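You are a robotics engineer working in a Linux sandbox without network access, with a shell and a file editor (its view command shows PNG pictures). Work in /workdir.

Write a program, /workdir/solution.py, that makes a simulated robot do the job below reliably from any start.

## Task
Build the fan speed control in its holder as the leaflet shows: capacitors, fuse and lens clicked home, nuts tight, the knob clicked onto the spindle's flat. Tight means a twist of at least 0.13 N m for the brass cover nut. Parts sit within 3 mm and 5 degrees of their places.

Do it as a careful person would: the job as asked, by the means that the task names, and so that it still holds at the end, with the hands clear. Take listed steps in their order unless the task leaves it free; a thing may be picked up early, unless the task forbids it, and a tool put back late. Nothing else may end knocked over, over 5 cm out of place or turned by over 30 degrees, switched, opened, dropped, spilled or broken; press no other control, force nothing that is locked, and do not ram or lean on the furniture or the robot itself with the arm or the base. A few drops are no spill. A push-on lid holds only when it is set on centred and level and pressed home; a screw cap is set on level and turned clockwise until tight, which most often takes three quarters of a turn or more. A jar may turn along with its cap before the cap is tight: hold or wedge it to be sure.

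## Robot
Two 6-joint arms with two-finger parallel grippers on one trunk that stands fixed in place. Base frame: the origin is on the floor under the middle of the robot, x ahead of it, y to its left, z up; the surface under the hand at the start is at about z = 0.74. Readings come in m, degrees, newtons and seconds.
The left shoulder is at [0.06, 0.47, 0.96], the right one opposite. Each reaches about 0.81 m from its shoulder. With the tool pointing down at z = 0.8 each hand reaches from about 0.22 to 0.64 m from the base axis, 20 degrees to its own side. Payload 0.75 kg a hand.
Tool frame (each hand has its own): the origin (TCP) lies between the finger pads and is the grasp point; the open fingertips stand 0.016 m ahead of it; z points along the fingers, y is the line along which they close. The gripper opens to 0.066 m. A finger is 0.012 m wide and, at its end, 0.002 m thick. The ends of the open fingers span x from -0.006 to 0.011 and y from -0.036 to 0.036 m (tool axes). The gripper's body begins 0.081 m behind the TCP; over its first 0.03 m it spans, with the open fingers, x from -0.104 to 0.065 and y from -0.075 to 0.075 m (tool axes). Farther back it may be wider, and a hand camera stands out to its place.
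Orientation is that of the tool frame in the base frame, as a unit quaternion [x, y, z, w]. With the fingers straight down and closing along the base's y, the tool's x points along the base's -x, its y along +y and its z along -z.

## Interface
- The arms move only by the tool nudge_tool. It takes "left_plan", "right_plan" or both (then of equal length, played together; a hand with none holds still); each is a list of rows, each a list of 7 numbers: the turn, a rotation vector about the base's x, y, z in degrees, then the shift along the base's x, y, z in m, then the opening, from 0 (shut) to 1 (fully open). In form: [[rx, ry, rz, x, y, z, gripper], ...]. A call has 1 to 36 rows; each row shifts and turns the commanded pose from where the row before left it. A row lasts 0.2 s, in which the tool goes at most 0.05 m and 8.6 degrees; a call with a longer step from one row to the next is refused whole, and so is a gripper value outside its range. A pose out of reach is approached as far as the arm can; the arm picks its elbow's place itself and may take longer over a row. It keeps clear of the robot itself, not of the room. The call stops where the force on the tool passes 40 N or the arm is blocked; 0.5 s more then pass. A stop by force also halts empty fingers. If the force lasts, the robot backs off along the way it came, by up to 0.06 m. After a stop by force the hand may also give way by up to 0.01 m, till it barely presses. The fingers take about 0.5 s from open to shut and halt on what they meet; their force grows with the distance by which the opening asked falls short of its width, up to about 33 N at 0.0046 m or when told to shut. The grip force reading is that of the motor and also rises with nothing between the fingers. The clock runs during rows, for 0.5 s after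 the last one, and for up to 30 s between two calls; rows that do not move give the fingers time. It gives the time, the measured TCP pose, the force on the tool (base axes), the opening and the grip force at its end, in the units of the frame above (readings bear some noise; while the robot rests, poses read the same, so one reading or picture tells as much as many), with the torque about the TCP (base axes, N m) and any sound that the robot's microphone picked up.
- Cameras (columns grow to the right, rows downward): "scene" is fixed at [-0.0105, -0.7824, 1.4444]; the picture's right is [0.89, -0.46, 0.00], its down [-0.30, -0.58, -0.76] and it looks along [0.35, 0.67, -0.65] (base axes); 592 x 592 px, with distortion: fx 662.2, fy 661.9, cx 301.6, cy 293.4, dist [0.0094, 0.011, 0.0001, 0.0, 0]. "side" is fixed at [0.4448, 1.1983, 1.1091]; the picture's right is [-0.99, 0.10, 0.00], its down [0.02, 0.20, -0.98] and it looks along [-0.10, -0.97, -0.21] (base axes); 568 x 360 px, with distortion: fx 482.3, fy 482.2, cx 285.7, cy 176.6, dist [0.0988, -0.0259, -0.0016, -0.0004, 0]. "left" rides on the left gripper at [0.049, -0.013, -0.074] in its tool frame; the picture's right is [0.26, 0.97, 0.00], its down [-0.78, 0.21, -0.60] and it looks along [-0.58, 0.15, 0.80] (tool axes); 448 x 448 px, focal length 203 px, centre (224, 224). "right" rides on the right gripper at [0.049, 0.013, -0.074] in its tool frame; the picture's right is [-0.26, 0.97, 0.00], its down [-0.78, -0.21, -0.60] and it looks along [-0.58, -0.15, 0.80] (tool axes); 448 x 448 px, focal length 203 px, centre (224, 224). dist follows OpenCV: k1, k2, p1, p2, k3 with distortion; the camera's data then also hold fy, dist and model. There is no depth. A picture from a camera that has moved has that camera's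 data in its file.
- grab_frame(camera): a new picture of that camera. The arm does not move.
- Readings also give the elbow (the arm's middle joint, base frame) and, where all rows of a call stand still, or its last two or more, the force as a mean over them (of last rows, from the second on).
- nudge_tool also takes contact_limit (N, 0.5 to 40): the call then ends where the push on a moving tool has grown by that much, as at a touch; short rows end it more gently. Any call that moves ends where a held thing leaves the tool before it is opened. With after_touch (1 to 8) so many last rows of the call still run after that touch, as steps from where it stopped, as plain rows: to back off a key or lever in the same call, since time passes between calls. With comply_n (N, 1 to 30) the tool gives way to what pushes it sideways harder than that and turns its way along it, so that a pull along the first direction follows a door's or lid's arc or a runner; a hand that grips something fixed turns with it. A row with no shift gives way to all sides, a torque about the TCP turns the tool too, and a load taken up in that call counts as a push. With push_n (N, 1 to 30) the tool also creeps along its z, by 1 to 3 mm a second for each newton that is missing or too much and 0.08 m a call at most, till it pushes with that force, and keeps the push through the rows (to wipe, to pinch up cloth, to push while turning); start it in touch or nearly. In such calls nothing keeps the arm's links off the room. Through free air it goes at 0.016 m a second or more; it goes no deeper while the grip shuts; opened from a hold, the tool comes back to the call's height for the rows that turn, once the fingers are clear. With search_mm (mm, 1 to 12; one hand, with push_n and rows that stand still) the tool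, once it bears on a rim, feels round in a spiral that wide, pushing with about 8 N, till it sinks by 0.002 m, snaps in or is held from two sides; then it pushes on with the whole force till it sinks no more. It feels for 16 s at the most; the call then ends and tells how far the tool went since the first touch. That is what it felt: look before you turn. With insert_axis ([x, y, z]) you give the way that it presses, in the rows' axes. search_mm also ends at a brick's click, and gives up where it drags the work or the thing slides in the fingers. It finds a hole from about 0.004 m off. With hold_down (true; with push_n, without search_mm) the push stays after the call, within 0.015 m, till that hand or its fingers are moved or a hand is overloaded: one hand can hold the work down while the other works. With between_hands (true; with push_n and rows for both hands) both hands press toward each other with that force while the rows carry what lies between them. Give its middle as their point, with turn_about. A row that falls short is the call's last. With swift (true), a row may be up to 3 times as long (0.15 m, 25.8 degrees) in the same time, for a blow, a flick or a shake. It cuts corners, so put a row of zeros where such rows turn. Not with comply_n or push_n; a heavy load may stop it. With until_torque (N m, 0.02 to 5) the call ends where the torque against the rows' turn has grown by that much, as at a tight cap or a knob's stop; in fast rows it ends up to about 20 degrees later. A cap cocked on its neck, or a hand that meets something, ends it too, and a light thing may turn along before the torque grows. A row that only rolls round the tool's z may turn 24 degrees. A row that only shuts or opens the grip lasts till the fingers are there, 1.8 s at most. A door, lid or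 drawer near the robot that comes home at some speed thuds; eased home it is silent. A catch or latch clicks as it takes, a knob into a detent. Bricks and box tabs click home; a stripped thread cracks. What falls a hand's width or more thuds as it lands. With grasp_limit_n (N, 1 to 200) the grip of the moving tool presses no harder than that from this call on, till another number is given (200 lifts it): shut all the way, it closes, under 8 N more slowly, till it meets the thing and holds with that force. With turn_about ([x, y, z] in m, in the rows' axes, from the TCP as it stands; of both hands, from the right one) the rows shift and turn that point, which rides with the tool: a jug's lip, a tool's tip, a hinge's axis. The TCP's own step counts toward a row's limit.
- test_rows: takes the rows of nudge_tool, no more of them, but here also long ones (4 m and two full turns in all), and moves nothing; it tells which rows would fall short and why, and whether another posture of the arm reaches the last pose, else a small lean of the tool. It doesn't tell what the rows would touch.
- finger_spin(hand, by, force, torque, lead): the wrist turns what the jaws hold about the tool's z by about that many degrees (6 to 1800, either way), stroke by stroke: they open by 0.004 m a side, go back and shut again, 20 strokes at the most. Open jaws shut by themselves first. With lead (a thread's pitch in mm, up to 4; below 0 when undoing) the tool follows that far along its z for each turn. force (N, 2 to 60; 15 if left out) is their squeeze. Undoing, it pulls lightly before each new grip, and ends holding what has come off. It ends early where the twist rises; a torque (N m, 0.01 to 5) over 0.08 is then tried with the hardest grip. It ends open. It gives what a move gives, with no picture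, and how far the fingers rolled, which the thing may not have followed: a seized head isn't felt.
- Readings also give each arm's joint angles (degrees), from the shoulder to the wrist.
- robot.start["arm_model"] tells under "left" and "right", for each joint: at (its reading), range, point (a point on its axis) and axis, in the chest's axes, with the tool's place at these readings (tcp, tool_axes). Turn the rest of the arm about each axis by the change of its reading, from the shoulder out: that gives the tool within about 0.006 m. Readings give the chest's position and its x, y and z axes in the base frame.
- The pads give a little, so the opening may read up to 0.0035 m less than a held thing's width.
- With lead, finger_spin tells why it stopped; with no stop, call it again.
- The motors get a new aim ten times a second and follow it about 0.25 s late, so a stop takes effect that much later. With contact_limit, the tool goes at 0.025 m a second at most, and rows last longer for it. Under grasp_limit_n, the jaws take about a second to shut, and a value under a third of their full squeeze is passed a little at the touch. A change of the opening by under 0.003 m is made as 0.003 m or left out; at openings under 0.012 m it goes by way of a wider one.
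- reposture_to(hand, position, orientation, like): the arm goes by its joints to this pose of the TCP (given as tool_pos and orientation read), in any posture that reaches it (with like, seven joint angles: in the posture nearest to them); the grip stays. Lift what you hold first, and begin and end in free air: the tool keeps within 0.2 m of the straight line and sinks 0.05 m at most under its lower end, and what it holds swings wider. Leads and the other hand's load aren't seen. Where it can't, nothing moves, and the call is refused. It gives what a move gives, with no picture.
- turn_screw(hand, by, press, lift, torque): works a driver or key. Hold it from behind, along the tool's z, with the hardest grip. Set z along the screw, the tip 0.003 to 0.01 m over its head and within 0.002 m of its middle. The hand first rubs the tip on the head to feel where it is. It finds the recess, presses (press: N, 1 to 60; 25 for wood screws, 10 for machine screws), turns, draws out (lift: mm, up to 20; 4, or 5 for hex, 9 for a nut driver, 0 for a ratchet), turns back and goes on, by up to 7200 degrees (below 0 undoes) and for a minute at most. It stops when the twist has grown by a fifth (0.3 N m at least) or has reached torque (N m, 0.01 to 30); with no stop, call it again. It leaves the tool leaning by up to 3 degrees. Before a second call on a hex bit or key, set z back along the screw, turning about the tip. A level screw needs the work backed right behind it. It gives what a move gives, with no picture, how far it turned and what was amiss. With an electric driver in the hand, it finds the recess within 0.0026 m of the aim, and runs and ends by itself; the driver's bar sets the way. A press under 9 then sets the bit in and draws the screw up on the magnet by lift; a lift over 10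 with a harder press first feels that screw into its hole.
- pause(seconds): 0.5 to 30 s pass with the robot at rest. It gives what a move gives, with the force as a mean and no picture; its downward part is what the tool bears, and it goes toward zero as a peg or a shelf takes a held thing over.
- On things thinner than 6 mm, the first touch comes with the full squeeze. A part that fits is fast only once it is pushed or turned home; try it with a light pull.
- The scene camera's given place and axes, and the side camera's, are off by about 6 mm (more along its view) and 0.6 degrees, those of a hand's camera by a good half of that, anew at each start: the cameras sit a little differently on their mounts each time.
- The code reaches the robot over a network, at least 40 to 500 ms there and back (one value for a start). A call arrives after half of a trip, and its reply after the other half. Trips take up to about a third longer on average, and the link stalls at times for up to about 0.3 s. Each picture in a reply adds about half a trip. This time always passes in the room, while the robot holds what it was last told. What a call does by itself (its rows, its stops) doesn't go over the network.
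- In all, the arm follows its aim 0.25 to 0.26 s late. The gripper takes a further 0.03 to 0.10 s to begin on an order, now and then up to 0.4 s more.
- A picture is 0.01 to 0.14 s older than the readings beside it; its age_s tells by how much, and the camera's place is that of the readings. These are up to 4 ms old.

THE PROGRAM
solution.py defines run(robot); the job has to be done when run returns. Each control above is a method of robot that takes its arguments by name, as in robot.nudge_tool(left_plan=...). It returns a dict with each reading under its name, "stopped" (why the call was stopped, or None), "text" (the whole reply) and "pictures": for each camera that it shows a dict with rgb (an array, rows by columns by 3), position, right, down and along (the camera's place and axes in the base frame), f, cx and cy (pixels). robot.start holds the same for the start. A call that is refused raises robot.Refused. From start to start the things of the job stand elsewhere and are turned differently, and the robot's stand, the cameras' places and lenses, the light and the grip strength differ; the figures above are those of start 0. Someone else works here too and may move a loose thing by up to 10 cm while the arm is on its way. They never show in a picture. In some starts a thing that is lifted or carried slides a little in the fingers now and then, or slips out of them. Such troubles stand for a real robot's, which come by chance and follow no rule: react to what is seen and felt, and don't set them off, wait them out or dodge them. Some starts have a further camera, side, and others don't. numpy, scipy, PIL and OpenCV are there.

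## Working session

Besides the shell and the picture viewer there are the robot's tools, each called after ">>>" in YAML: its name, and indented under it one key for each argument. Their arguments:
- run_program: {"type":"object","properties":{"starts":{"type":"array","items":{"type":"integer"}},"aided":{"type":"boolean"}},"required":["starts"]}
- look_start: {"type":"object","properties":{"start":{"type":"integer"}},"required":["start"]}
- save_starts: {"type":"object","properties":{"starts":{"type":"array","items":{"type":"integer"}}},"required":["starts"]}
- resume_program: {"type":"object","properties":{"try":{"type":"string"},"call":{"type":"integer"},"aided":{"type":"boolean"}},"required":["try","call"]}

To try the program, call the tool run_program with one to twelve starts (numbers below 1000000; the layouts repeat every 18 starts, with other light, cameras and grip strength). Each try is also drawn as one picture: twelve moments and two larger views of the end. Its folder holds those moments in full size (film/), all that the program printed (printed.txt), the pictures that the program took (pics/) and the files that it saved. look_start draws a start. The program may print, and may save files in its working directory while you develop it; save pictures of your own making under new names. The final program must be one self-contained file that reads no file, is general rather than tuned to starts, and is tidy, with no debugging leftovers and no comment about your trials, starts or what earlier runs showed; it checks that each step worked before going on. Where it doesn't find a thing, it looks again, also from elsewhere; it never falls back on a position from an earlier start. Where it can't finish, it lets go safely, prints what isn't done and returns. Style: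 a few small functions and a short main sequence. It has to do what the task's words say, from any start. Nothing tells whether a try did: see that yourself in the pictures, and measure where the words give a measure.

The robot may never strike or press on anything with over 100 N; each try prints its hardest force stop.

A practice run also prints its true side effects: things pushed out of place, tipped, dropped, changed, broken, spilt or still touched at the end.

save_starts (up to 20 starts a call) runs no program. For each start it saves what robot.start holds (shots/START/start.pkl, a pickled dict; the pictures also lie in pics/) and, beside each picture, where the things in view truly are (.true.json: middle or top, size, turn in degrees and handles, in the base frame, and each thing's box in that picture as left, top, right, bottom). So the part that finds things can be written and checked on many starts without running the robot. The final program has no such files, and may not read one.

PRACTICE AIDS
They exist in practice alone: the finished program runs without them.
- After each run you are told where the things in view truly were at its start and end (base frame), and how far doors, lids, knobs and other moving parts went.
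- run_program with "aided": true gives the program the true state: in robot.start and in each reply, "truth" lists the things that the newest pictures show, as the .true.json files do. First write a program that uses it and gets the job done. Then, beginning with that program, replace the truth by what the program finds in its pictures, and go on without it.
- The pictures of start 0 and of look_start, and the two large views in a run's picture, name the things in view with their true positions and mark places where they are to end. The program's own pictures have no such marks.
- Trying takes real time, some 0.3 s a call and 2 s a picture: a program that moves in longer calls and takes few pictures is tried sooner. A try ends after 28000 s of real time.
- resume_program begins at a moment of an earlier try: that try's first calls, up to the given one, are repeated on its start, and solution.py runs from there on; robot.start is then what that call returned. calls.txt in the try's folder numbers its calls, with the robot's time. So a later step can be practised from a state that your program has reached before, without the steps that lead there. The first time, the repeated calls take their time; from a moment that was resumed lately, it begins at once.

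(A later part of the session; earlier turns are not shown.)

>>> run_program:
  starts: [0,6,2,12,1,4,5,9]
  aided: true

```text
start 0: the program ran to its end; ended at 283 s after 102 calls; force stops 0; side effects: rg cover is still touched; picture: runs/016_start0/film.png
truly, at the start (base frame, m): white contact disc middle [0.331, 0.109, 0.744], turned 63.0 degrees; wiper spindle middle [0.313, -0.277, 0.781], turned 120.0 degrees; pressure spring middle [0.466, -0.449, 0.748], turned -44.0 degrees; cream cover middle [0.468, 0.299, 0.763], turned 19.0 degrees; red film capacitor middle [0.258, -0.293, 0.745], turned 155.0 degrees; yellow film capacitor middle [0.296, -0.087, 0.746], turned 49.0 degrees; blue film capacitor middle [0.323, -0.168, 0.747], turned 113.0 degrees; porcelain fuse carrier middle [0.412, -0.508, 0.746], turned -106.0 degrees; brass cover nut middle [0.293, -0.433, 0.749], turned -112.0 degrees; brass cover nut middle [0.445, -0.26, 0.749], turned 38.0 degrees; red lamp lens middle [0.486, -0.341, 0.747], turned -94.0 degrees; black pointer knob middle [0.339, -0.477, 0.756], turned -93.0 degrees; speed control base middle [0.415, -0.07, 0.779], turned -90.0 degrees; speed control leaflet middle [0.567, -0.07, 0.887], turned -88.0 degrees; speed control parts board middle [0.368, -0.339, 0.751], turned -80.0 degrees
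truly, at the end (base frame, m): white contact disc middle [0.331, 0.109, 0.744], turned 63.0 degrees; wiper spindle middle [0.313, -0.277, 0.781], turned 120.0 degrees; pressure spring middle [0.466, -0.449, 0.748], turned -44.0 degrees; cream cover middle [0.429, -0.086, 0.825], turned -107.0 degrees; red film capacitor middle [0.258, -0.293, 0.745], turned 155.0 degrees; yellow film capacitor middle [0.296, -0.087, 0.746], turned 49.0 degrees; blue film capacitor middle [0.323, -0.168, 0.747], turned 113.0 degrees; porcelain fuse carrier middle [0.412, -0.508, 0.746], turned -106.0 degrees; brass cover nut middle [0.293, -0.433, 0.749], turned -112.0 degrees; brass cover nut middle [0.445, -0.26, 0.749], turned 38.0 degrees; red lamp lens middle [0.486, -0.341, 0.747], turned -94.0 degrees; black pointer knob middle [0.339, -0.477, 0.756], turned -93.0 degrees; speed control base middle [0.415, -0.07, 0.779], turned -90.0 degrees; speed control leaflet middle [0.566, -0.071, 0.887], turned -87.0 degrees; speed control parts board middle [0.368, -0.339, 0.751], turned -80.0 degrees; light switch rocker middle [0.636, -0.55, 1.193], turned to 7.0 degrees (shut -7.0, open 7.0)
truly, parts that move: light switch rocker turns from -7 (shut) to 7 (open) degrees: 7 at the start, 7 to 7 on the way, 7 at the end

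start 6: the program ran to its end; ended at 1882 s after 696 calls; force stops 0; side effects: none; picture: runs/016_start6/film.png
truly, at the start (base frame, m): white contact disc middle [0.366, 0.168, 0.744], turned -126.0 degrees; wiper spindle middle [0.333, -0.144, 0.769], turned -149.0 degrees; pressure spring middle [0.572, -0.459, 0.748], turned -109.0 degrees; cream cover middle [0.476, 0.178, 0.763], turned -90.0 degrees; red film capacitor middle [0.412, -0.498, 0.745], turned 90.0 degrees; yellow film capacitor middle [0.322, -0.093, 0.746], turned -36.0 degrees; blue film capacitor middle [0.515, -0.204, 0.75], turned 167.0 degrees; porcelain fuse carrier middle [0.342, -0.195, 0.746], turned -162.0 degrees; brass cover nut middle [0.549, -0.36, 0.749], turned -22.0 degrees; brass cover nut middle [0.409, -0.39, 0.761], turned 177.0 degrees; red lamp lens middle [0.331, -0.376, 0.747], turned 87.0 degrees; black pointer knob middle [0.332, -0.329, 0.749], turned -161.0 degrees; speed control base middle [0.465, -0.07, 0.779], turned -90.0 degrees; speed control parts board middle [0.44, -0.335, 0.751], turned -90.0 degrees; speed control leaflet middle [0.626, -0.057, 0.887], turned -90.0 degrees
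truly, at the end (base frame, m): white contact disc middle [0.465, -0.108, 0.764], turned -89.0 degrees; wiper spindle middle [0.472, -0.108, 0.791], turned -91.0 degrees; pressure spring middle [0.465, -0.108, 0.786], turned -86.0 degrees; cream cover middle [0.465, -0.07, 0.783], turned -91.0 degrees; red film capacitor middle [0.412, -0.498, 0.745], turned 90.0 degrees; yellow film capacitor middle [0.322, -0.093, 0.746], turned -36.0 degrees; blue film capacitor middle [0.515, -0.204, 0.75], turned 167.0 degrees; porcelain fuse carrier middle [0.342, -0.195, 0.746], turned -162.0 degrees; brass cover nut middle [0.509, -0.062, 0.81], turned 146.0 degrees; brass cover nut middle [0.421, -0.062, 0.81], turned 145.0 degrees; red lamp lens middle [0.481, -0.018, 0.805], turned -154.0 degrees; black pointer knob middle [0.465, -0.108, 0.818], turned -89.0 degrees; speed control base middle [0.465, -0.07, 0.779], turned -90.0 degrees; speed control leaflet middle [0.626, -0.057, 0.887], turned -90.0 degrees; speed control parts board middle [0.44, -0.335, 0.751], turned -90.0 degrees; motor parts board middle [0.385, 0.745, 0.752], turned -90.0 degrees

start 2: the program ran to its end; ended at 987 s after 374 calls; force stops 0; side effects: none; picture: runs/016_start2/film.png
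truly, at the start (base frame, m): white contact disc middle [0.401, -0.059, 0.744], turned -154.0 degrees; wiper spindle middle [0.398, -0.123, 0.769], turned 37.0 degrees; pressure spring middle [0.503, -0.377, 0.748], turned 73.0 degrees; cream cover middle [0.516, 0.289, 0.763], turned -93.0 degrees; red film capacitor middle [0.374, 0.15, 0.745], turned -137.0 degrees; yellow film capacitor middle [0.436, -0.388, 0.746], turned 21.0 degrees; blue film capacitor middle [0.356, -0.34, 0.747], turned 91.0 degrees; porcelain fuse carrier middle [0.5, -0.14, 0.758], turned -153.0 degrees; brass cover nut middle [0.425, 0.01, 0.749], turned 41.0 degrees; brass cover nut middle [0.58, -0.123, 0.749], turned -22.0 degrees; red lamp lens middle [0.404, -0.236, 0.747], turned -100.0 degrees; black pointer knob middle [0.571, -0.377, 0.749], turned 36.0 degrees; speed control base middle [0.515, 0.03, 0.779], turned -90.0 degrees; speed control parts board middle [0.49, -0.235, 0.751], turned -90.0 degrees; speed control leaflet middle [0.671, 0.03, 0.887], turned -90.0 degrees
truly, at the end (base frame, m): white contact disc middle [0.515, -0.008, 0.764], turned -89.0 degrees; wiper spindle middle [0.522, -0.009, 0.791], turned -94.0 degrees; pressure spring middle [0.514, -0.009, 0.786], turned -7.0 degrees; cream cover middle [0.55, 0.299, 0.763], turned -87.0 degrees; red film capacitor middle [0.374, 0.15, 0.745], turned -137.0 degrees; yellow film capacitor middle [0.436, -0.388, 0.746], turned 21.0 degrees; blue film capacitor middle [0.356, -0.34, 0.747], turned 91.0 degrees; porcelain fuse carrier middle [0.5, -0.14, 0.758], turned -153.0 degrees; brass cover nut middle [0.425, 0.01, 0.749], turned 41.0 degrees; brass cover nut middle [0.58, -0.123, 0.749], turned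 -22.0 degrees; red lamp lens middle [0.528, 0.081, 0.767], turned -15.0 degrees; black pointer knob middle [0.514, -0.009, 0.818], turned -92.0 degrees; speed control base middle [0.514, 0.03, 0.779], turned -90.0 degrees; speed control leaflet middle [0.672, 0.03, 0.887], turned -90.0 degrees; speed control parts board middle [0.49, -0.235, 0.751], turned -90.0 degrees

start 12: the program ran to its end; ended at 678 s after 267 calls; force stops 0; side effects: none; picture: runs/016_start12/film.png
truly, at the start (base frame, m): white contact disc middle [0.46, 0.182, 0.744], turned -179.0 degrees; wiper spindle middle [0.585, -0.507, 0.769], turned 148.0 degrees; pressure spring middle [0.505, -0.274, 0.76], turned 90.0 degrees; cream cover middle [0.574, 0.199, 0.763], turned -96.0 degrees; red film capacitor middle [0.443, -0.414, 0.745], turned -72.0 degrees; yellow film capacitor middle [0.468, -0.526, 0.746], turned -130.0 degrees; blue film capacitor middle [0.426, -0.153, 0.747], turned 86.0 degrees; porcelain fuse carrier middle [0.46, -0.461, 0.755], turned -172.0 degrees; brass cover nut middle [0.438, -0.363, 0.749], turned -22.0 degrees; brass cover nut middle [0.595, -0.295, 0.761], turned 131.0 degrees; red lamp lens middle [0.606, -0.191, 0.747], turned -4.0 degrees; black pointer knob middle [0.665, -0.336, 0.749], turned -60.0 degrees; speed control base middle [0.565, -0.07, 0.779], turned -90.0 degrees; speed control parts board middle [0.53, -0.378, 0.751], turned -82.0 degrees; speed control leaflet middle [0.724, -0.086, 0.887], turned -90.0 degrees
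truly, at the end (base frame, m): white contact disc middle [0.565, -0.107, 0.764], turned -90.0 degrees; wiper spindle middle [0.572, -0.107, 0.791], turned -90.0 degrees; pressure spring middle [0.565, -0.107, 0.786], turned -10.0 degrees; cream cover middle [0.44, 0.05, 0.763], turned -90.0 degrees; red film capacitor middle [0.443, -0.414, 0.745], turned -72.0 degrees; yellow film capacitor middle [0.468, -0.526, 0.746], turned -130.0 degrees; blue film capacitor middle [0.426, -0.153, 0.747], turned 86.0 degrees; porcelain fuse carrier middle [0.46, -0.461, 0.755], turned -172.0 degrees; brass cover nut middle [0.438, -0.363, 0.749], turned -22.0 degrees; brass cover nut middle [0.595, -0.295, 0.761], turned 131.0 degrees; red lamp lens middle [0.606, -0.191, 0.747], turned -4.0 degrees; black pointer knob middle [0.665, -0.336, 0.749], turned -60.0 degrees; speed control base middle [0.565, -0.07, 0.779], turned -90.0 degrees; speed control leaflet middle [0.724, -0.086, 0.887], turned -90.0 degrees; speed control parts board middle [0.53, -0.378, 0.751], turned -82.0 degrees
truly, parts that move: light switch rocker turns from -7 (shut) to 7 (open) degrees: 7 at the start, 7 to 7 on the way, 7 at the end

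start 1: the program ran to its end; ended at 990 s after 405 calls; force stops 0; side effects: none; picture: runs/016_start1/film.png
truly, at the start (base frame, m): white contact disc middle [0.439, 0.241, 0.744], turned -16.0 degrees; wiper spindle middle [0.545, -0.19, 0.781], turned 72.0 degrees; pressure spring middle [0.624, -0.107, 0.746], turned -4.0 degrees; cream cover middle [0.582, 0.271, 0.763], turned -92.0 degrees; red film capacitor middle [0.433, -0.307, 0.745], turned 79.0 degrees; yellow film capacitor middle [0.444, 0.071, 0.746], turned 56.0 degrees; blue film capacitor middle [0.417, -0.264, 0.747], turned -14.0 degrees; porcelain fuse carrier middle [0.437, -0.212, 0.746], turned -61.0 degrees; brass cover nut middle [0.638, -0.337, 0.749], turned -51.0 degrees; brass cover nut middle [0.637, -0.219, 0.749], turned -147.0 degrees; red lamp lens middle [0.682, -0.303, 0.747], turned -85.0 degrees; black pointer knob middle [0.463, -0.011, 0.749], turned 153.0 degrees; speed control base middle [0.565, 0.03, 0.779], turned -90.0 degrees; speed control parts board middle [0.54, -0.235, 0.751], turned -90.0 degrees; speed control leaflet middle [0.721, 0.03, 0.887], turned -90.0 degrees
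truly, at the end (base frame, m): white contact disc middle [0.439, 0.241, 0.744], turned -16.0 degrees; wiper spindle middle [0.545, -0.19, 0.781], turned 72.0 degrees; pressure spring middle [0.624, -0.107, 0.746], turned -4.0 degrees; cream cover middle [0.582, 0.271, 0.763], turned -92.0 degrees; red film capacitor middle [0.535, 0.073, 0.778], turned 91.0 degrees; yellow film capacitor middle [0.444, 0.071, 0.746], turned 58.0 degrees; blue film capacitor middle [0.65, 0.069, 0.753], turned 90.0 degrees; porcelain fuse carrier middle [0.563, 0.102, 0.783], turned 91.0 degrees; brass cover nut middle [0.638, -0.337, 0.749], turned -51.0 degrees; brass cover nut middle [0.637, -0.219, 0.749], turned -147.0 degrees; red lamp lens middle [0.682, -0.303, 0.747], turned -85.0 degrees; black pointer knob middle [0.463, -0.011, 0.749], turned 153.0 degrees; speed control base middle [0.565, 0.031, 0.783], turned -89.0 degrees; speed control leaflet middle [0.721, 0.03, 0.887], turned -90.0 degrees; speed control parts board middle [0.54, -0.235, 0.751], turned -90.0 degrees

start 4: the program ran to its end; ended at 910 s after 354 calls; force stops 0; side effects: none; picture: runs/016_start4/film.png
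truly, at the start (base frame, m): white contact disc middle [0.405, 0.188, 0.744], turned 25.0 degrees; wiper spindle middle [0.463, -0.379, 0.769], turned 55.0 degrees; pressure spring middle [0.454, -0.239, 0.76], turned 132.0 degrees; cream cover middle [0.46, 0.36, 0.763], turned -35.0 degrees; red film capacitor middle [0.476, 0.199, 0.745], turned -49.0 degrees; yellow film capacitor middle [0.551, -0.237, 0.746], turned 6.0 degrees; blue film capacitor middle [0.325, -0.137, 0.747], turned -38.0 degrees; porcelain fuse carrier middle [0.52, -0.103, 0.747], turned 38.0 degrees; brass cover nut middle [0.402, -0.09, 0.749], turned -51.0 degrees; brass cover nut middle [0.55, -0.174, 0.749], turned -170.0 degrees; red lamp lens middle [0.375, -0.041, 0.747], turned -94.0 degrees; black pointer knob middle [0.333, -0.295, 0.749], turned 60.0 degrees; speed control base middle [0.465, 0.03, 0.779], turned -90.0 degrees; speed control parts board middle [0.44, -0.235, 0.751], turned -90.0 degrees; speed control leaflet middle [0.621, 0.03, 0.887], turned -90.0 degrees
truly, at the end (base frame, m): white contact disc middle [0.405, 0.188, 0.744], turned 25.0 degrees; wiper spindle middle [0.463, -0.379, 0.769], turned 55.0 degrees; pressure spring middle [0.454, -0.239, 0.76], turned 132.0 degrees; cream cover middle [0.461, 0.361, 0.763], turned -34.0 degrees; red film capacitor middle [0.437, 0.071, 0.773], turned 90.0 degrees; yellow film capacitor middle [0.465, 0.072, 0.775], turned -90.0 degrees; blue film capacitor middle [0.494, 0.072, 0.776], turned 90.0 degrees; porcelain fuse carrier middle [0.442, 0.142, 0.755], turned 74.0 degrees; brass cover nut middle [0.402, -0.09, 0.749], turned -51.0 degrees; brass cover nut middle [0.55, -0.174, 0.749], turned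 -170.0 degrees; red lamp lens middle [0.375, -0.041, 0.747], turned -94.0 degrees; black pointer knob middle [0.333, -0.295, 0.749], turned 60.0 degrees; speed control base middle [0.466, 0.029, 0.779], turned -90.0 degrees; speed control leaflet middle [0.621, 0.03, 0.887], turned -90.0 degrees; speed control parts board middle [0.44, -0.235, 0.751], turned -90.0 degrees
truly, parts that move: light switch rocker turns from -7 (shut) to 7 (open) degrees: 7 at the start, 7 to 7 on the way, 7 at the end

start 5: the program ran to its end; ended at 956 s after 351 calls; force stops 0; side effects: none; picture: runs/016_start5/film.png
truly, at the start (base frame, m): white contact disc middle [0.355, 0.063, 0.744], turned -129.0 degrees; wiper spindle middle [0.545, -0.431, 0.769], turned 115.0 degrees; pressure spring middle [0.543, -0.466, 0.748], turned 26.0 degrees; cream cover middle [0.459, 0.278, 0.763], turned 138.0 degrees; red film capacitor middle [0.43, 0.043, 0.749], turned -167.0 degrees; yellow film capacitor middle [0.54, -0.366, 0.746], turned -96.0 degrees; blue film capacitor middle [0.41, -0.501, 0.747], turned 8.0 degrees; porcelain fuse carrier middle [0.312, -0.213, 0.746], turned -104.0 degrees; brass cover nut middle [0.367, -0.05, 0.749], turned 120.0 degrees; brass cover nut middle [0.449, -0.424, 0.761], turned 23.0 degrees; red lamp lens middle [0.401, -0.228, 0.759], turned -141.0 degrees; black pointer knob middle [0.524, -0.248, 0.757], turned 129.0 degrees; speed control parts board middle [0.44, -0.335, 0.751], turned -90.0 degrees; speed control base middle [0.465, -0.07, 0.779], turned -90.0 degrees; speed control leaflet middle [0.621, -0.07, 0.887], turned -90.0 degrees
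truly, at the end (base frame, m): white contact disc middle [0.355, 0.063, 0.744], turned -129.0 degrees; wiper spindle middle [0.545, -0.431, 0.769], turned 115.0 degrees; pressure spring middle [0.543, -0.466, 0.748], turned 26.0 degrees; cream cover middle [0.459, 0.278, 0.763], turned 138.0 degrees; red film capacitor middle [0.437, -0.028, 0.773], turned 90.0 degrees; yellow film capacitor middle [0.465, -0.028, 0.775], turned -90.0 degrees; blue film capacitor middle [0.494, -0.029, 0.776], turned 90.0 degrees; porcelain fuse carrier middle [0.465, 0.001, 0.775], turned 90.0 degrees; brass cover nut middle [0.367, -0.05, 0.749], turned 120.0 degrees; brass cover nut middle [0.449, -0.424, 0.761], turned 23.0 degrees; red lamp lens middle [0.401, -0.228, 0.759], turned -141.0 degrees; black pointer knob middle [0.524, -0.248, 0.757], turned 129.0 degrees; speed control base middle [0.465, -0.07, 0.779], turned -90.0 degrees; speed control leaflet middle [0.621, -0.07, 0.887], turned -90.0 degrees; speed control parts board middle [0.44, -0.335, 0.751], turned -90.0 degrees

start 9: the program ran to its end; ended at 836 s after 326 calls; force stops 1, the hardest at 40 N; side effects: rg fuse is still touched; picture: runs/016_start9/film.png
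truly, at the start (base frame, m): white contact disc middle [0.465, 0.225, 0.744], turned 130.0 degrees; wiper spindle middle [0.417, -0.23, 0.769], turned -173.0 degrees; pressure spring middle [0.632, -0.245, 0.748], turned -32.0 degrees; cream cover middle [0.629, 0.441, 0.763], turned 31.0 degrees; red film capacitor middle [0.541, -0.15, 0.757], turned 171.0 degrees; yellow film capacitor middle [0.438, 0.016, 0.746], turned -161.0 degrees; blue film capacitor middle [0.452, -0.278, 0.754], turned -161.0 degrees; porcelain fuse carrier middle [0.654, -0.298, 0.746], turned 95.0 degrees; brass cover nut middle [0.632, -0.179, 0.749], turned -145.0 degrees; brass cover nut middle [0.49, -0.348, 0.749], turned 124.0 degrees; red lamp lens middle [0.571, -0.339, 0.747], turned -65.0 degrees; black pointer knob middle [0.612, -0.04, 0.749], turned 28.0 degrees; speed control parts board middle [0.54, -0.185, 0.751], turned -90.0 degrees; speed control base middle [0.565, 0.08, 0.779], turned -90.0 degrees; speed control leaflet middle [0.721, 0.08, 0.887], turned -90.0 degrees
truly, at the end (base frame, m): white contact disc middle [0.465, 0.225, 0.744], turned 130.0 degrees; wiper spindle middle [0.417, -0.23, 0.769], turned -173.0 degrees; pressure spring middle [0.632, -0.245, 0.748], turned -32.0 degrees; cream cover middle [0.629, 0.441, 0.763], turned 31.0 degrees; red film capacitor middle [0.537, 0.123, 0.773], turned 89.0 degrees; yellow film capacitor middle [0.565, 0.121, 0.776], turned 89.0 degrees; blue film capacitor middle [0.448, -0.277, 0.754], turned -159.0 degrees; porcelain fuse carrier middle [0.569, 0.15, 0.807], turned 88.0 degrees; brass cover nut middle [0.632, -0.179, 0.749], turned -145.0 degrees; brass cover nut middle [0.49, -0.348, 0.749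], turned 124.0 degrees; red lamp lens middle [0.571, -0.339, 0.747], turned -65.0 degrees; black pointer knob middle [0.612, -0.04, 0.749], turned 28.0 degrees; speed control base middle [0.565, 0.08, 0.779], turned -91.0 degrees; speed control leaflet middle [0.721, 0.08, 0.887], turned -90.0 degrees; speed control parts board middle [0.54, -0.185, 0.751], turned -90.0 degrees
truly, parts that move: light switch rocker turns from -7 (shut) to 7 (open) degrees: 7 at the start, 7 to 7 on the way, 7 at the end
```

```bash
cd /workdir; grep -E '^real|^start' runs/016_start*/printed.txt; ls -la --time-style=full-iso runs/016_start*/ck8* | cut -c30-; grep -v '^ *$' runs/016_start6/printed.txt | cut -c1-230 | grep -v -E 'find|inspect|calibration|stroke|assembly|approach|CK|load' | awk '$1>450' | head -150
```

```text
runs/016_start0/printed.txt:start 0 /workdir/runs/016_start0
runs/016_start0/printed.txt:real 511.0380280017853
runs/016_start0/printed.txt:real 590.8430752754211 cpu 121.202758607
runs/016_start1/printed.txt:start 1 /workdir/runs/016_start1
runs/016_start1/printed.txt:real 527.0436737537384
runs/016_start1/printed.txt:real 1316.158854484558 cpu 192.278063809
runs/016_start12/printed.txt:start 12 /workdir/runs/016_start12
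runs/016_start12/printed.txt:real 538.2437360286713
runs/016_start12/printed.txt:real 1006.4795529842377 cpu 167.682270219
runs/016_start2/printed.txt:start 2 /workdir/runs/016_start2
runs/016_start2/printed.txt:real 535.0009291172028
runs/016_start2/printed.txt:real 1353.5926966667175 cpu 176.527496068
runs/016_start4/printed.txt:start 4 /workdir/runs/016_start4
runs/016_start4/printed.txt:real 499.87254095077515
runs/016_start4/printed.txt:real 1280.8816030025482 cpu 188.571803337
runs/016_start5/printed.txt:start 5 /workdir/runs/016_start5
runs/016_start5/printed.txt:real 519.7204895019531
runs/016_start5/printed.txt:real 1245.4897058010101 cpu 205.70902897
runs/016_start6/printed.txt:start 6 /workdir/runs/016_start6
runs/016_start6/printed.txt:real 463.9881944656372
runs/016_start6/printed.txt:real 2333.1435627937317 cpu 190.777305672
runs/016_start9/printed.txt:start 9 /workdir/runs/016_start9
runs/016_start9/printed.txt:real 472.35793232917786
runs/016_start9/printed.txt:real 1109.98544216156 cpu 172.163391322
95 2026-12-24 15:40:08.985909988 +0000 runs/016_start12/ck84.pkl
47 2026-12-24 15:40:43.446521020 +0000 runs/016_start2/ck80.pkl
47 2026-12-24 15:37:46.470979598 +0000 runs/016_start9/ck80.pkl
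start 6 /workdir/runs/016_start6
real 463.9881944656372
  453 lowered 41.0 [-0.6  -3.39  2.68  0.   -0.28 -0.42] [2.8 2.1 2.9]
  455 lowered 45.1 [-0.27 -3.08  1.31  0.12 -0.44 -0.66] [-0.5  0.3  6.5]
  457 press 5 [-0.05 -3.03  1.2   0.06 -0.53 -0.43] [1.3 1.  8.2]
  459 press 9 [-0.16 -3.11  1.23  0.16 -0.24 -0.71] [-2.4 -0.7 12.2]
  459 truth [([0.464, -0.112, 0.787], -82.0, 7)]
  461 eased [-0.18 -3.02  1.07 -0.01 -0.31 -0.5 ]
  465 after spring None [([0.464, -0.108, 0.786], -86.0, 0), ([0.464, -0.071, 0.779], -90.0, 0)]
  465 seen 0.7 [ 0.08 -2.15  1.19 -1.11 -0.53 -0.5 ]
  484 carry cover left 53.6 h-19 t53 top h-19 t53 top True
  506 gripped 51.9 53.6
  540 peck [0. 0.] [-1.05  0.68 16.64 -0.46 -0.53  0.15] [-0.7  2.5  0.6]
  543 lowered 11.0 [-0.78 -0.51 12.61 -0.28 -0.56  0.21] [-2.4  5.   2.4]
  546 lowered 17.0 [-0.61 -1.1   7.5  -0.71 -0.81  0.09] [ 1.7 -3.   0.6]
  549 lowered 23.0 [-0.15 -1.16  3.07 -0.79 -0.93  0.06] [ 1.2 -2.5  1.3]
  551 lowered 26.5 [-0.36 -0.83  1.53 -0.64 -0.94  0.1 ] [0.2 0.6 3.2]
  553 press 5 [-0.18 -0.66  0.66 -0.16 -1.02 -0.33] [-3.7  8.1  6.4]
  555 press 9 [-0.09 -0.71  0.48 -0.22 -1.05 -0.07] [-3.6  8.7 10.5]
  555 truth [([0.463, -0.07, 0.783], -91.0, 0)]
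  557 eased [-0.27 -0.81  0.38 -0.23 -0.97 -0.09]
  562 after cover None [([0.464, -0.069, 0.783], -90.0, 0), ([0.464, -0.07, 0.779], -90.0, 0)]
  562 seen 0.77 [-0.24  0.54  0.07 -0.32 -0.06 -0.23]
  580 carry near nut right 17.6 h-166 t37 top h1 t52 low True
  597 gripped 16.5 17.6
  628 peck [0. 0.] [-0.05 -0.6   6.49 -0.54  0.06 -0.44] [-0.1  0.3  2.1]
  630 lowered 7.5 [ 0.19 -1.09  5.21 -0.52 -0.03 -0.42] [-1.1 -2.2  4. ]
  632 lowered 10.0 [ 0.5  -1.08  5.21 -0.39 -0.2  -0.51] [-1.4 -1.5  5.9]
  634 lowered 12.5 [ 0.65 -1.06  5.29 -0.38 -0.27 -0.42] [-2.9 -4.   9.1]
  637 press 5 [ 0.99 -1.12  5.28 -0.45 -0.6  -0.45] [-3.8 -4.8 11.7]
  639 press 9 [ 1.1  -1.32  5.27 -0.62 -0.65 -0.37] [-4.3 -6.7 14.4]
  639 truth [([0.549, -0.36, 0.749], -22.0, 90), ([0.421, -0.061, 0.815], 177.0, 0)]
  641 eased [ 0.94 -1.03  5.08 -0.62 -0.43 -0.43]
  645 after near nut None [([0.549, -0.36, 0.749], -22.0, 90), ([0.421, -0.061, 0.815], 177.0, 0), ([0.465, -0.069, 0.779], -90.0, 0)]
  645 seen 0.73 [ 1.62 -0.98  4.96  0.17 -0.6  -0.45]
  645 sweep right 150 h120 t0 low h-25 t0 low
  652 nut ([0.421, -0.061, 0.815], 177.0, 0) 0.7 [0.87 1.37 4.93]
  677 turned 12 10.0 16.8 Mz [0.09 0.01 0.07] F [ 1.   0.3 -6.2] lag [-0.11 -2.06 -0.47  0.    0.35  0.37] [-0.07 -1.67 -4.44  0.09  0.43 -0.3 ]
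  685 nut ([0.42, -0.062, 0.814], 39.0, 0) 0.77 [-0.15  0.43  3.8 ]
  685 moved 138.0 [ 0.59  1.33  3.15 -0.37  0.54  0.11]
  696 turned 12 9.8 16.8 Mz [ 0.07 -0.04  0.06] F [ 3.5  4.9 -0.8] lag [-0.21 -2.03 -0.47 -0.2   0.34  0.28] [ 2.94 -1.9   3.15  1.31 -0.85  0.5 ]
  704 nut ([0.42, -0.063, 0.814], -100.0, 0) 0.78 [0.09 0.51 3.17]
  704 moved 139.0 [ 0.43 -0.56  0.59 -0.02 -0.19  0.53]
  715 turned 12 10.8 16.8 Mz [-0.11  0.14  0.06] F [ 9.  10.5  0. ] lag [-0.21 -2.05 -0.47  0.08  0.35  0.53] [ 0.25  0.55  0.11  0.25 -0.    0.82]
  722 nut ([0.421, -0.061, 0.814], 114.0, 0) 0.78 [0.35 1.34 2.99]
  722 moved 146.0 [ 1.05  0.18  0.83  0.05 -0.44  0.24]
  733 turned 12 10.3 17.0 Mz [ 0.03 -0.09  0.15] F [4.3 3.1 0.1] lag [-0.13 -2.18 -0.44  0.16 -0.08  0.76] [-0.44 -0.05 -0.32  0.01  0.38  0.77]
  741 nut ([0.421, -0.061, 0.813], -29.0, 0) 0.74 [-0.09  1.07  2.52]
  741 moved 143.0 [ 0.1  -1.    2.29 -0.13 -0.17  0.4 ]
  752 turned 12 10.2 17.0 Mz [ 0.12 -0.03  0.08] F [ 2.5  2.7 -3.6] lag [-0.12 -2.1  -0.29  0.06 -0.19  0.31] [ 0.51 -1.2   3.07 -0.23  0.35  0.45]
  760 nut ([0.42, -0.063, 0.813], -172.0, 0) 0.77 [-0.08  0.55  2.12]
  760 moved 143.0 [ 0.55  0.66  2.65 -0.2   0.02  0.32]
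  771 turned 12 9.8 16.8 Mz [ 0.05 -0.23  0.11] F [4.5 3.3 0.9] lag [-0.09 -2.05 -0.47 -0.03  0.35  0.37] [ 1.58 -1.55  2.05  0.61 -0.09  0.29]
  778 nut ([0.42, -0.063, 0.813], 49.0, 0) 0.76 [-0.22  0.27  1.72]
  778 moved 139.0 [ 0.01  0.44  1.52 -0.32 -0.27  0.3 ]
  789 turned 12 10.4 16.8 Mz [ 0.09 -0.18  0.08] F [ 2.   0.5 -0.5] lag [-0.09 -2.05 -0.47 -0.11  0.35  0.56] [ 1.81 -0.99  1.1   0.59  0.28  0.59]
  797 nut ([0.42, -0.063, 0.813], -97.0, 0) 0.73 [-0.04  0.7   1.34]
  797 moved 146.0 [-1.18  0.    1.35 -0.23 -0.16  0.37]
  808 turned 12 10.7 16.8 Mz [ 0.1  -0.04  0.07] F [ 3.1  3.6 -5.1] lag [-0.1  -2.19 -0.22 -0.03 -0.26  0.56] [ 0.62 -0.78  1.76 -0.06  0.65  0.59]
  816 nut ([0.42, -0.062, 0.812], 117.0, 0) 0.78 [-0.    0.74  1.08]
  816 moved 146.0 [ 0.77  0.26  2.45 -0.19 -0.06  0.67]
  827 turned 12 9.9 17.0 Mz [-0.03  0.03  0.09] F [9.5 9.5 0.3] lag [-0.08 -2.05 -0.47 -0.15  0.17  0.65] [ 0.84 -0.99  2.92  0.5   0.33  0.82]
  834 nut ([0.42, -0.062, 0.812], -27.0, 0) 0.77 [-0.14  0.59  0.77]
  834 moved 144.0 [-0.39 -0.56  2.46 -0.42 -0.09  0.42]
  845 turned 12 11.1 16.7 Mz [-0.2   0.01  0.09] F [ 7.9  8.9 -3.2] lag [-0.04 -2.4   0.09 -0.06 -0.31  0.58] [ 1.55 -0.31  2.2   0.24  0.54  0.52]
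  853 nut ([0.421, -0.062, 0.812], -164.0, 0) 0.77 [0.53 1.29 0.63]
  853 moved 137.0 [ 0.42  2.64  3.68 -0.24 -0.2   0.67]
  864 turned 12 10.7 16.7 Mz [-0.05  0.08  0.05] F [9.  9.4 0.2] lag [ 0.03 -2.06 -0.47 -0.28  0.35  0.8 ] [ 0.7  -1.53  2.17  0.95  0.37  0.88]
  872 nut ([0.42, -0.062, 0.811], 52.0, 0) 0.77 [-0.08  0.69  0.45]
  872 moved 144.0 [ 1.03  1.04  2.15 -0.52 -0.22  0.19]
  883 turned 12 10.2 16.8 Mz [-0.11  0.13  0.03] F [ 9.1  9.7 -0.7] lag [ 0.04 -2.05 -0.47 -0.43  0.35  0.71] [ 1.21 -1.42  1.39  1.52  0.11  0.53]
  890 nut ([0.42, -0.063, 0.811], -97.0, 0) 0.79 [-0.17  0.39 -0.36]
  890 moved 149.0 [ 0.28 -0.67  0.24 -0.4  -0.57  0.23]
  902 turned 12 10.2 16.8 Mz [-0.02  0.1   0.08] F [8.6 9.5 0.5] lag [ 0.01 -2.09 -0.47 -0.29  0.13  0.72] [-0.15 -0.48  0.44  0.45  1.07  0.41]
  909 nut ([0.42, -0.063, 0.811], 116.0, 0) 0.76 [-0.1   0.55 -0.71]
  909 moved 147.0 [-0.38 -0.16  1.16 -0.5  -0.34  0.39]
  920 turned 12 10.2 17.0 Mz [ 0.13 -0.05  0.09] F [ 4.4  3.4 -6.6] lag [-0.03 -2.35  0.02 -0.16 -0.5   0.51] [ 0.7  -1.07  1.66 -0.06  1.07  0.4 ]
  928 nut ([0.42, -0.062, 0.81], -28.0, 0) 0.78 [-0.1   0.74 -0.71]
  928 moved 144.0 [ 0.68  0.24  2.27 -0.24 -0.26  0.67]
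  939 turned 12 9.5 16.8 Mz [ 0.1  -0.05  0.05] F [ 2.3  2.4 -6.5] lag [ 0.04 -2.21 -0.47 -0.28 -0.04  0.54] [ 0.11 -1.29  0.65  0.33  0.98  0.6 ]
  946 nut ([0.42, -0.063, 0.81], -161.0, 0) 0.81 [-0.13  0.49 -1.05]
  946 moved 133.0 [ 0.77  0.38  2.89 -0.57 -0.15  0.18]
  958 turned 12 10.3 16.8 Mz [ 0.02 -0.1   0.1 ] F [ 3.1  3.8 -0.3] lag [-0.15 -2.05 -0.47 -0.4   0.35  0.79] [-1.37  0.18  1.53  0.98  0.74  0.91]
  965 nut ([0.42, -0.063, 0.81], 166.0, 0) 0.77 [-0.16  0.6  -1.02]
  965 moved 33.0 [ 0.32  1.17  1.55 -0.46 -0.09  0.17]
  976 turned 12 10.9 16.8 Mz [ 0.   -0.01  0.09] F [6.  6.6 0.2] lag [-0.1  -2.05 -0.47 -0.45  0.35  0.68] [-0.51  0.23  0.9   1.54  0.35  0.7 ]
  984 nut ([0.421, -0.062, 0.81], 164.0, 0) 0.78 [ 0.07  0.79 -1.19]
  984 moved 2.0 [-0.11 -0.71 -0.8  -0.71 -0.19  0.32]
  995 turned 18 16.4 16.7 Mz [-0.03  0.02  0.13] F [ 4.5  5.5 -0.1] lag [-0.02 -2.06 -0.47 -0.36  0.02  0.75] [-0.82 -0.47 -1.22  0.45  1.18  0.51]
 1003 nut ([0.421, -0.062, 0.81], 159.0, 0) 0.78 [ 0.12  0.79 -1.37]
 1003 moved 5.0 [ 1.05  0.48  1.73 -0.37 -0.18  0.22]
 1014 turned 18 18.9 16.8 Mz [0.03 0.01 0.14] F [ 6.2  7.8 -0.2] lag [-0.17 -2.05 -0.47 -0.45  0.35  0.63] [-1.58  0.89  1.23  1.4   0.42  0.57]
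 1022 nut ([0.421, -0.062, 0.81], 157.0, 0) 0.78 [ 0.63  1.37 -1.12]
 1022 moved 2.0 [ 0.4  -1.1   0.42 -0.28 -0.26  0.48]
 1032 turned 25 21.3 16.7 Mz [-0.01 -0.1   0.18] F [3.9 2.7 0.2] lag [-0.03 -2.06 -0.47 -0.28  0.35  0.84] [-1.42  0.26 -0.12  0.5   0.82  0.81]
 1040 nut ([0.421, -0.062, 0.81], 154.0, 0) 0.75 [ 0.7   1.47 -1.13]
 1040 moved 3.0 [ 1.85  0.27  1.94 -0.47  0.01  0.5 ]
 1051 turned 25 22.1 16.7 Mz [-0.2   0.19  0.15] F [ 8.9 10.5 -0.2] lag [ 0.04 -2.05 -0.47 -0.37  0.35  0.96] [ 1.41 -1.29  0.74  1.35  0.16  0.72]
 1058 nut ([0.421, -0.062, 0.81], 152.0, 0) 0.78 [ 0.25  1.21 -1.06]
 1058 moved 2.0 [ 0.86  0.07  1.53 -0.38 -0.33  0.61]
 1069 turned 200 30.0 16.3 Mz [-0.22  0.    0.21] F [8.8 9.3 0.2] lag [ 0.04 -2.05 -0.47 -0.45  0.35  1.3 ] [ 0.71 -0.43  1.26  1.08  0.65  1.57]
 1077 nut ([0.421, -0.062, 0.81], 149.0, 0) 0.77 [ 0.54  1.61 -1.16]
 1077 moved 3.0 [ 0.02 -0.55  0.32 -0.73 -0.1   0.15]
 1087 turned 200 30.3 16.3 Mz [ 0.02 -0.2   0.21] F [ 3.   1.8 -0.3] lag [ 0.04 -2.06 -0.47 -0.19  0.35  0.89] [ 1.89 -1.49  0.51  0.91  0.58  0.09]
 1095 nut ([0.421, -0.062, 0.81], 146.0, 0) 0.78 [ 0.46  1.53 -1.31]
 1095 moved 3.0 [ 0.45  1.68  0.36 -0.5  -0.28  0.38]
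 1106 turned 200 30.2 16.3 Mz [-0.26  0.2   0.23] F [ 9.4 10.1 -0.6] lag [ 0.   -2.05 -0.47 -0.42  0.35  1.11] [ 1.34 -1.21  0.33  1.64  0.28  0.95]
 1113 nut ([0.421, -0.062, 0.81], 144.0, 0) 0.76 [ 0.55  1.54 -1.21]
 1113 moved 2.0 [ 0.04  0.14  0.38 -0.59 -0.6   0.21]
 1127 carry far nut right 17.6 h-20 t30 low h1 t60 top True
 1150 gripped 16.5 17.6
 1190 peck [0. 0.] [ 0.07  0.39 10.05 -0.28 -0.07 -0.34] [-0.3 -2.7  3.9]
 1193 lowered 7.5 [ 0.01 -1.06  6.   -0.59  0.09 -0.46] [ 1.7 -1.2  2.3]
 1195 lowered 10.0 [ 0.5  -0.08  4.45 -0.19  0.09 -0.36] [-1.9 -2.8  5.2]
 1197 lowered 12.5 [ 0.6   0.06  4.45 -0.19 -0.12 -0.46] [-1.5 -2.5  5.9]
 1199 press 5 [ 0.91  0.02  4.47 -0.13 -0.31 -0.37] [-1.1 -0.8  8.4]
 1201 press 9 [ 1.05 -0.14  4.48 -0.35 -0.48 -0.4 ] [-0.6 -0.3 11.6]
 1201 truth [([0.509, -0.062, 0.815], -178.0, 0), ([0.421, -0.061, 0.81], 145.0, 0)]
 1203 eased [ 1.13  0.33  4.57 -0.44 -0.27 -0.33]
 1207 after far nut None [([0.509, -0.062, 0.815], -178.0, 0), ([0.421, -0.061, 0.81], 145.0, 0), ([0.465, -0.069, 0.779], -90.0, 0)]
 1207 seen 0.67 [ 0.91  0.49  3.86 -0.09  0.13 -0.33]
 1207 sweep right 140 h110 t25 low h-25 t25 low
 1213 nut ([0.509, -0.062, 0.815], -178.0, 0) 0.79 [1.15 2.29 4.56]
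 1238 turned 12 9.7 16.7 Mz [-0.01  0.1   0.1 ] F [ -6.5 -10.    0.9] lag [ 0.39 -0.29 -1.52 -0.11  0.72  0.01] [ 1.12 -1.46 -0.95  0.24 -0.51 -0.1 ]
 1246 nut ([0.509, -0.062, 0.814], 49.0, 0) 0.8 [1.41 2.13 4.02]
 1246 moved 133.0 [0.8  1.34 1.15 0.33 0.22 0.23]
 1257 turned 12 9.9 17.2 Mz [-0.02 -0.1   0.04] F [ -7.6 -10.4  -0.2] lag [ 0.32 -0.28 -1.52  0.    0.72 -0.5 ] [ 2.16 -2.74  1.3   0.52 -1.33 -0.22]
 1265 nut ([0.509, -0.063, 0.814], -84.0, 0) 0.8 [0.87 1.63 3.85]
 1265 moved 133.0 [-0.25  0.17  1.36  0.14  0.78  0.35]
 1276 turned 12 10.0 16.8 Mz [0.09 0.07 0.1 ] F [-7.8 -9.9  0.9] lag [ 0.37 -0.28 -1.52  0.    0.72 -0.5 ] [ 2.4  -2.03  0.5   0.81 -1.32 -0.31]
 1284 nut ([0.51, -0.062, 0.814], 141.0, 0) 0.8 [1.48 1.45 3.58]
 1284 moved 135.0 [ 0.59  0.43  1.25  0.26  0.53 -0.39]
 1296 turned 12 11.3 16.7 Mz [0.   0.05 0.1 ] F [ -7.8 -10.8   0.7] lag [ 0.43 -0.28 -1.52 -0.02  0.72 -0.5 ] [ 3.16 -2.21  0.34  0.86 -1.54 -0.96]
 1304 nut ([0.51, -0.062, 0.814], 15.0, 0) 0.81 [1.27 1.78 3.43]
 1304 moved 126.0 [ 0.36  0.7   1.24  0.35  0.59 -0.28]
 1315 turned 12 11.0 17.2 Mz [-0.08  0.06  0.03] F [-6.5 -9.8  2.1] lag [ 0.41 -0.28 -1.52  0.02  0.72 -0.5 ] [ 2.19 -2.33  0.19  0.96 -1.72 -0.86]
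 1323 nut ([0.51, -0.063, 0.813], -121.0, 0) 0.78 [1.56 1.49 3.02]
 1323 moved 136.0 [ 0.64  1.62  1.32 -0.02  0.7  -0.26]
 1335 turned 12 9.6 16.8 Mz [0.09 0.04 0.13] F [-7.  -9.2  0.6] lag [ 0.33 -0.28 -1.52 -0.02  0.72 -0.5 ] [ 2.85 -2.2  -0.32  1.06 -1.52 -0.64]
 1343 nut ([0.51, -0.062, 0.813], 107.0, 0) 0.79 [1.52 1.48 2.81]
 1343 moved 132.0 [ 0.79  0.42  0.15  0.17  0.45 -0.39]
 1354 turned 12 10.9 17.2 Mz [-0.05 -0.08  0.09] F [ -8.3 -12.    1.3] lag [ 0.33 -0.28 -1.52 -0.12  0.72 -0.5 ] [ 1.5  -1.68 -0.2   0.64 -1.21 -0.9 ]
 1362 nut ([0.51, -0.063, 0.813], -27.0, 0) 0.79 [1.52 1.57 2.46]
 1362 moved 134.0 [-0.13 -0.03  1.47  0.04  0.93 -0.32]
 1373 turned 12 11.0 16.8 Mz [-0.04 -0.07  0.15] F [ -8.3 -10.9   1.4] lag [ 0.41 -0.28 -1.52 -0.16  0.72 -0.5 ] [ 1.74 -1.91  0.37  1.3  -1.41 -0.86]
 1381 nut ([0.51, -0.062, 0.812], -162.0, 0) 0.78 [1.56 1.48 2.05]
 1381 moved 135.0 [ 0.58  1.29  0.36  0.13  0.99 -0.33]
 1393 turned 12 11.6 17.2 Mz [-0.12 -0.06  0.14] F [-7.6 -9.  -0.5] lag [ 0.34 -0.28 -1.52 -0.1   0.72 -0.5 ] [ 2.23 -2.49  0.25  1.25 -1.55 -1.03]
 1401 nut ([0.509, -0.063, 0.812], 66.0, 0) 0.8 [1.21 1.39 1.87]
 1401 moved 132.0 [ 0.81  0.55  1.16  0.24  0.62 -0.65]
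```

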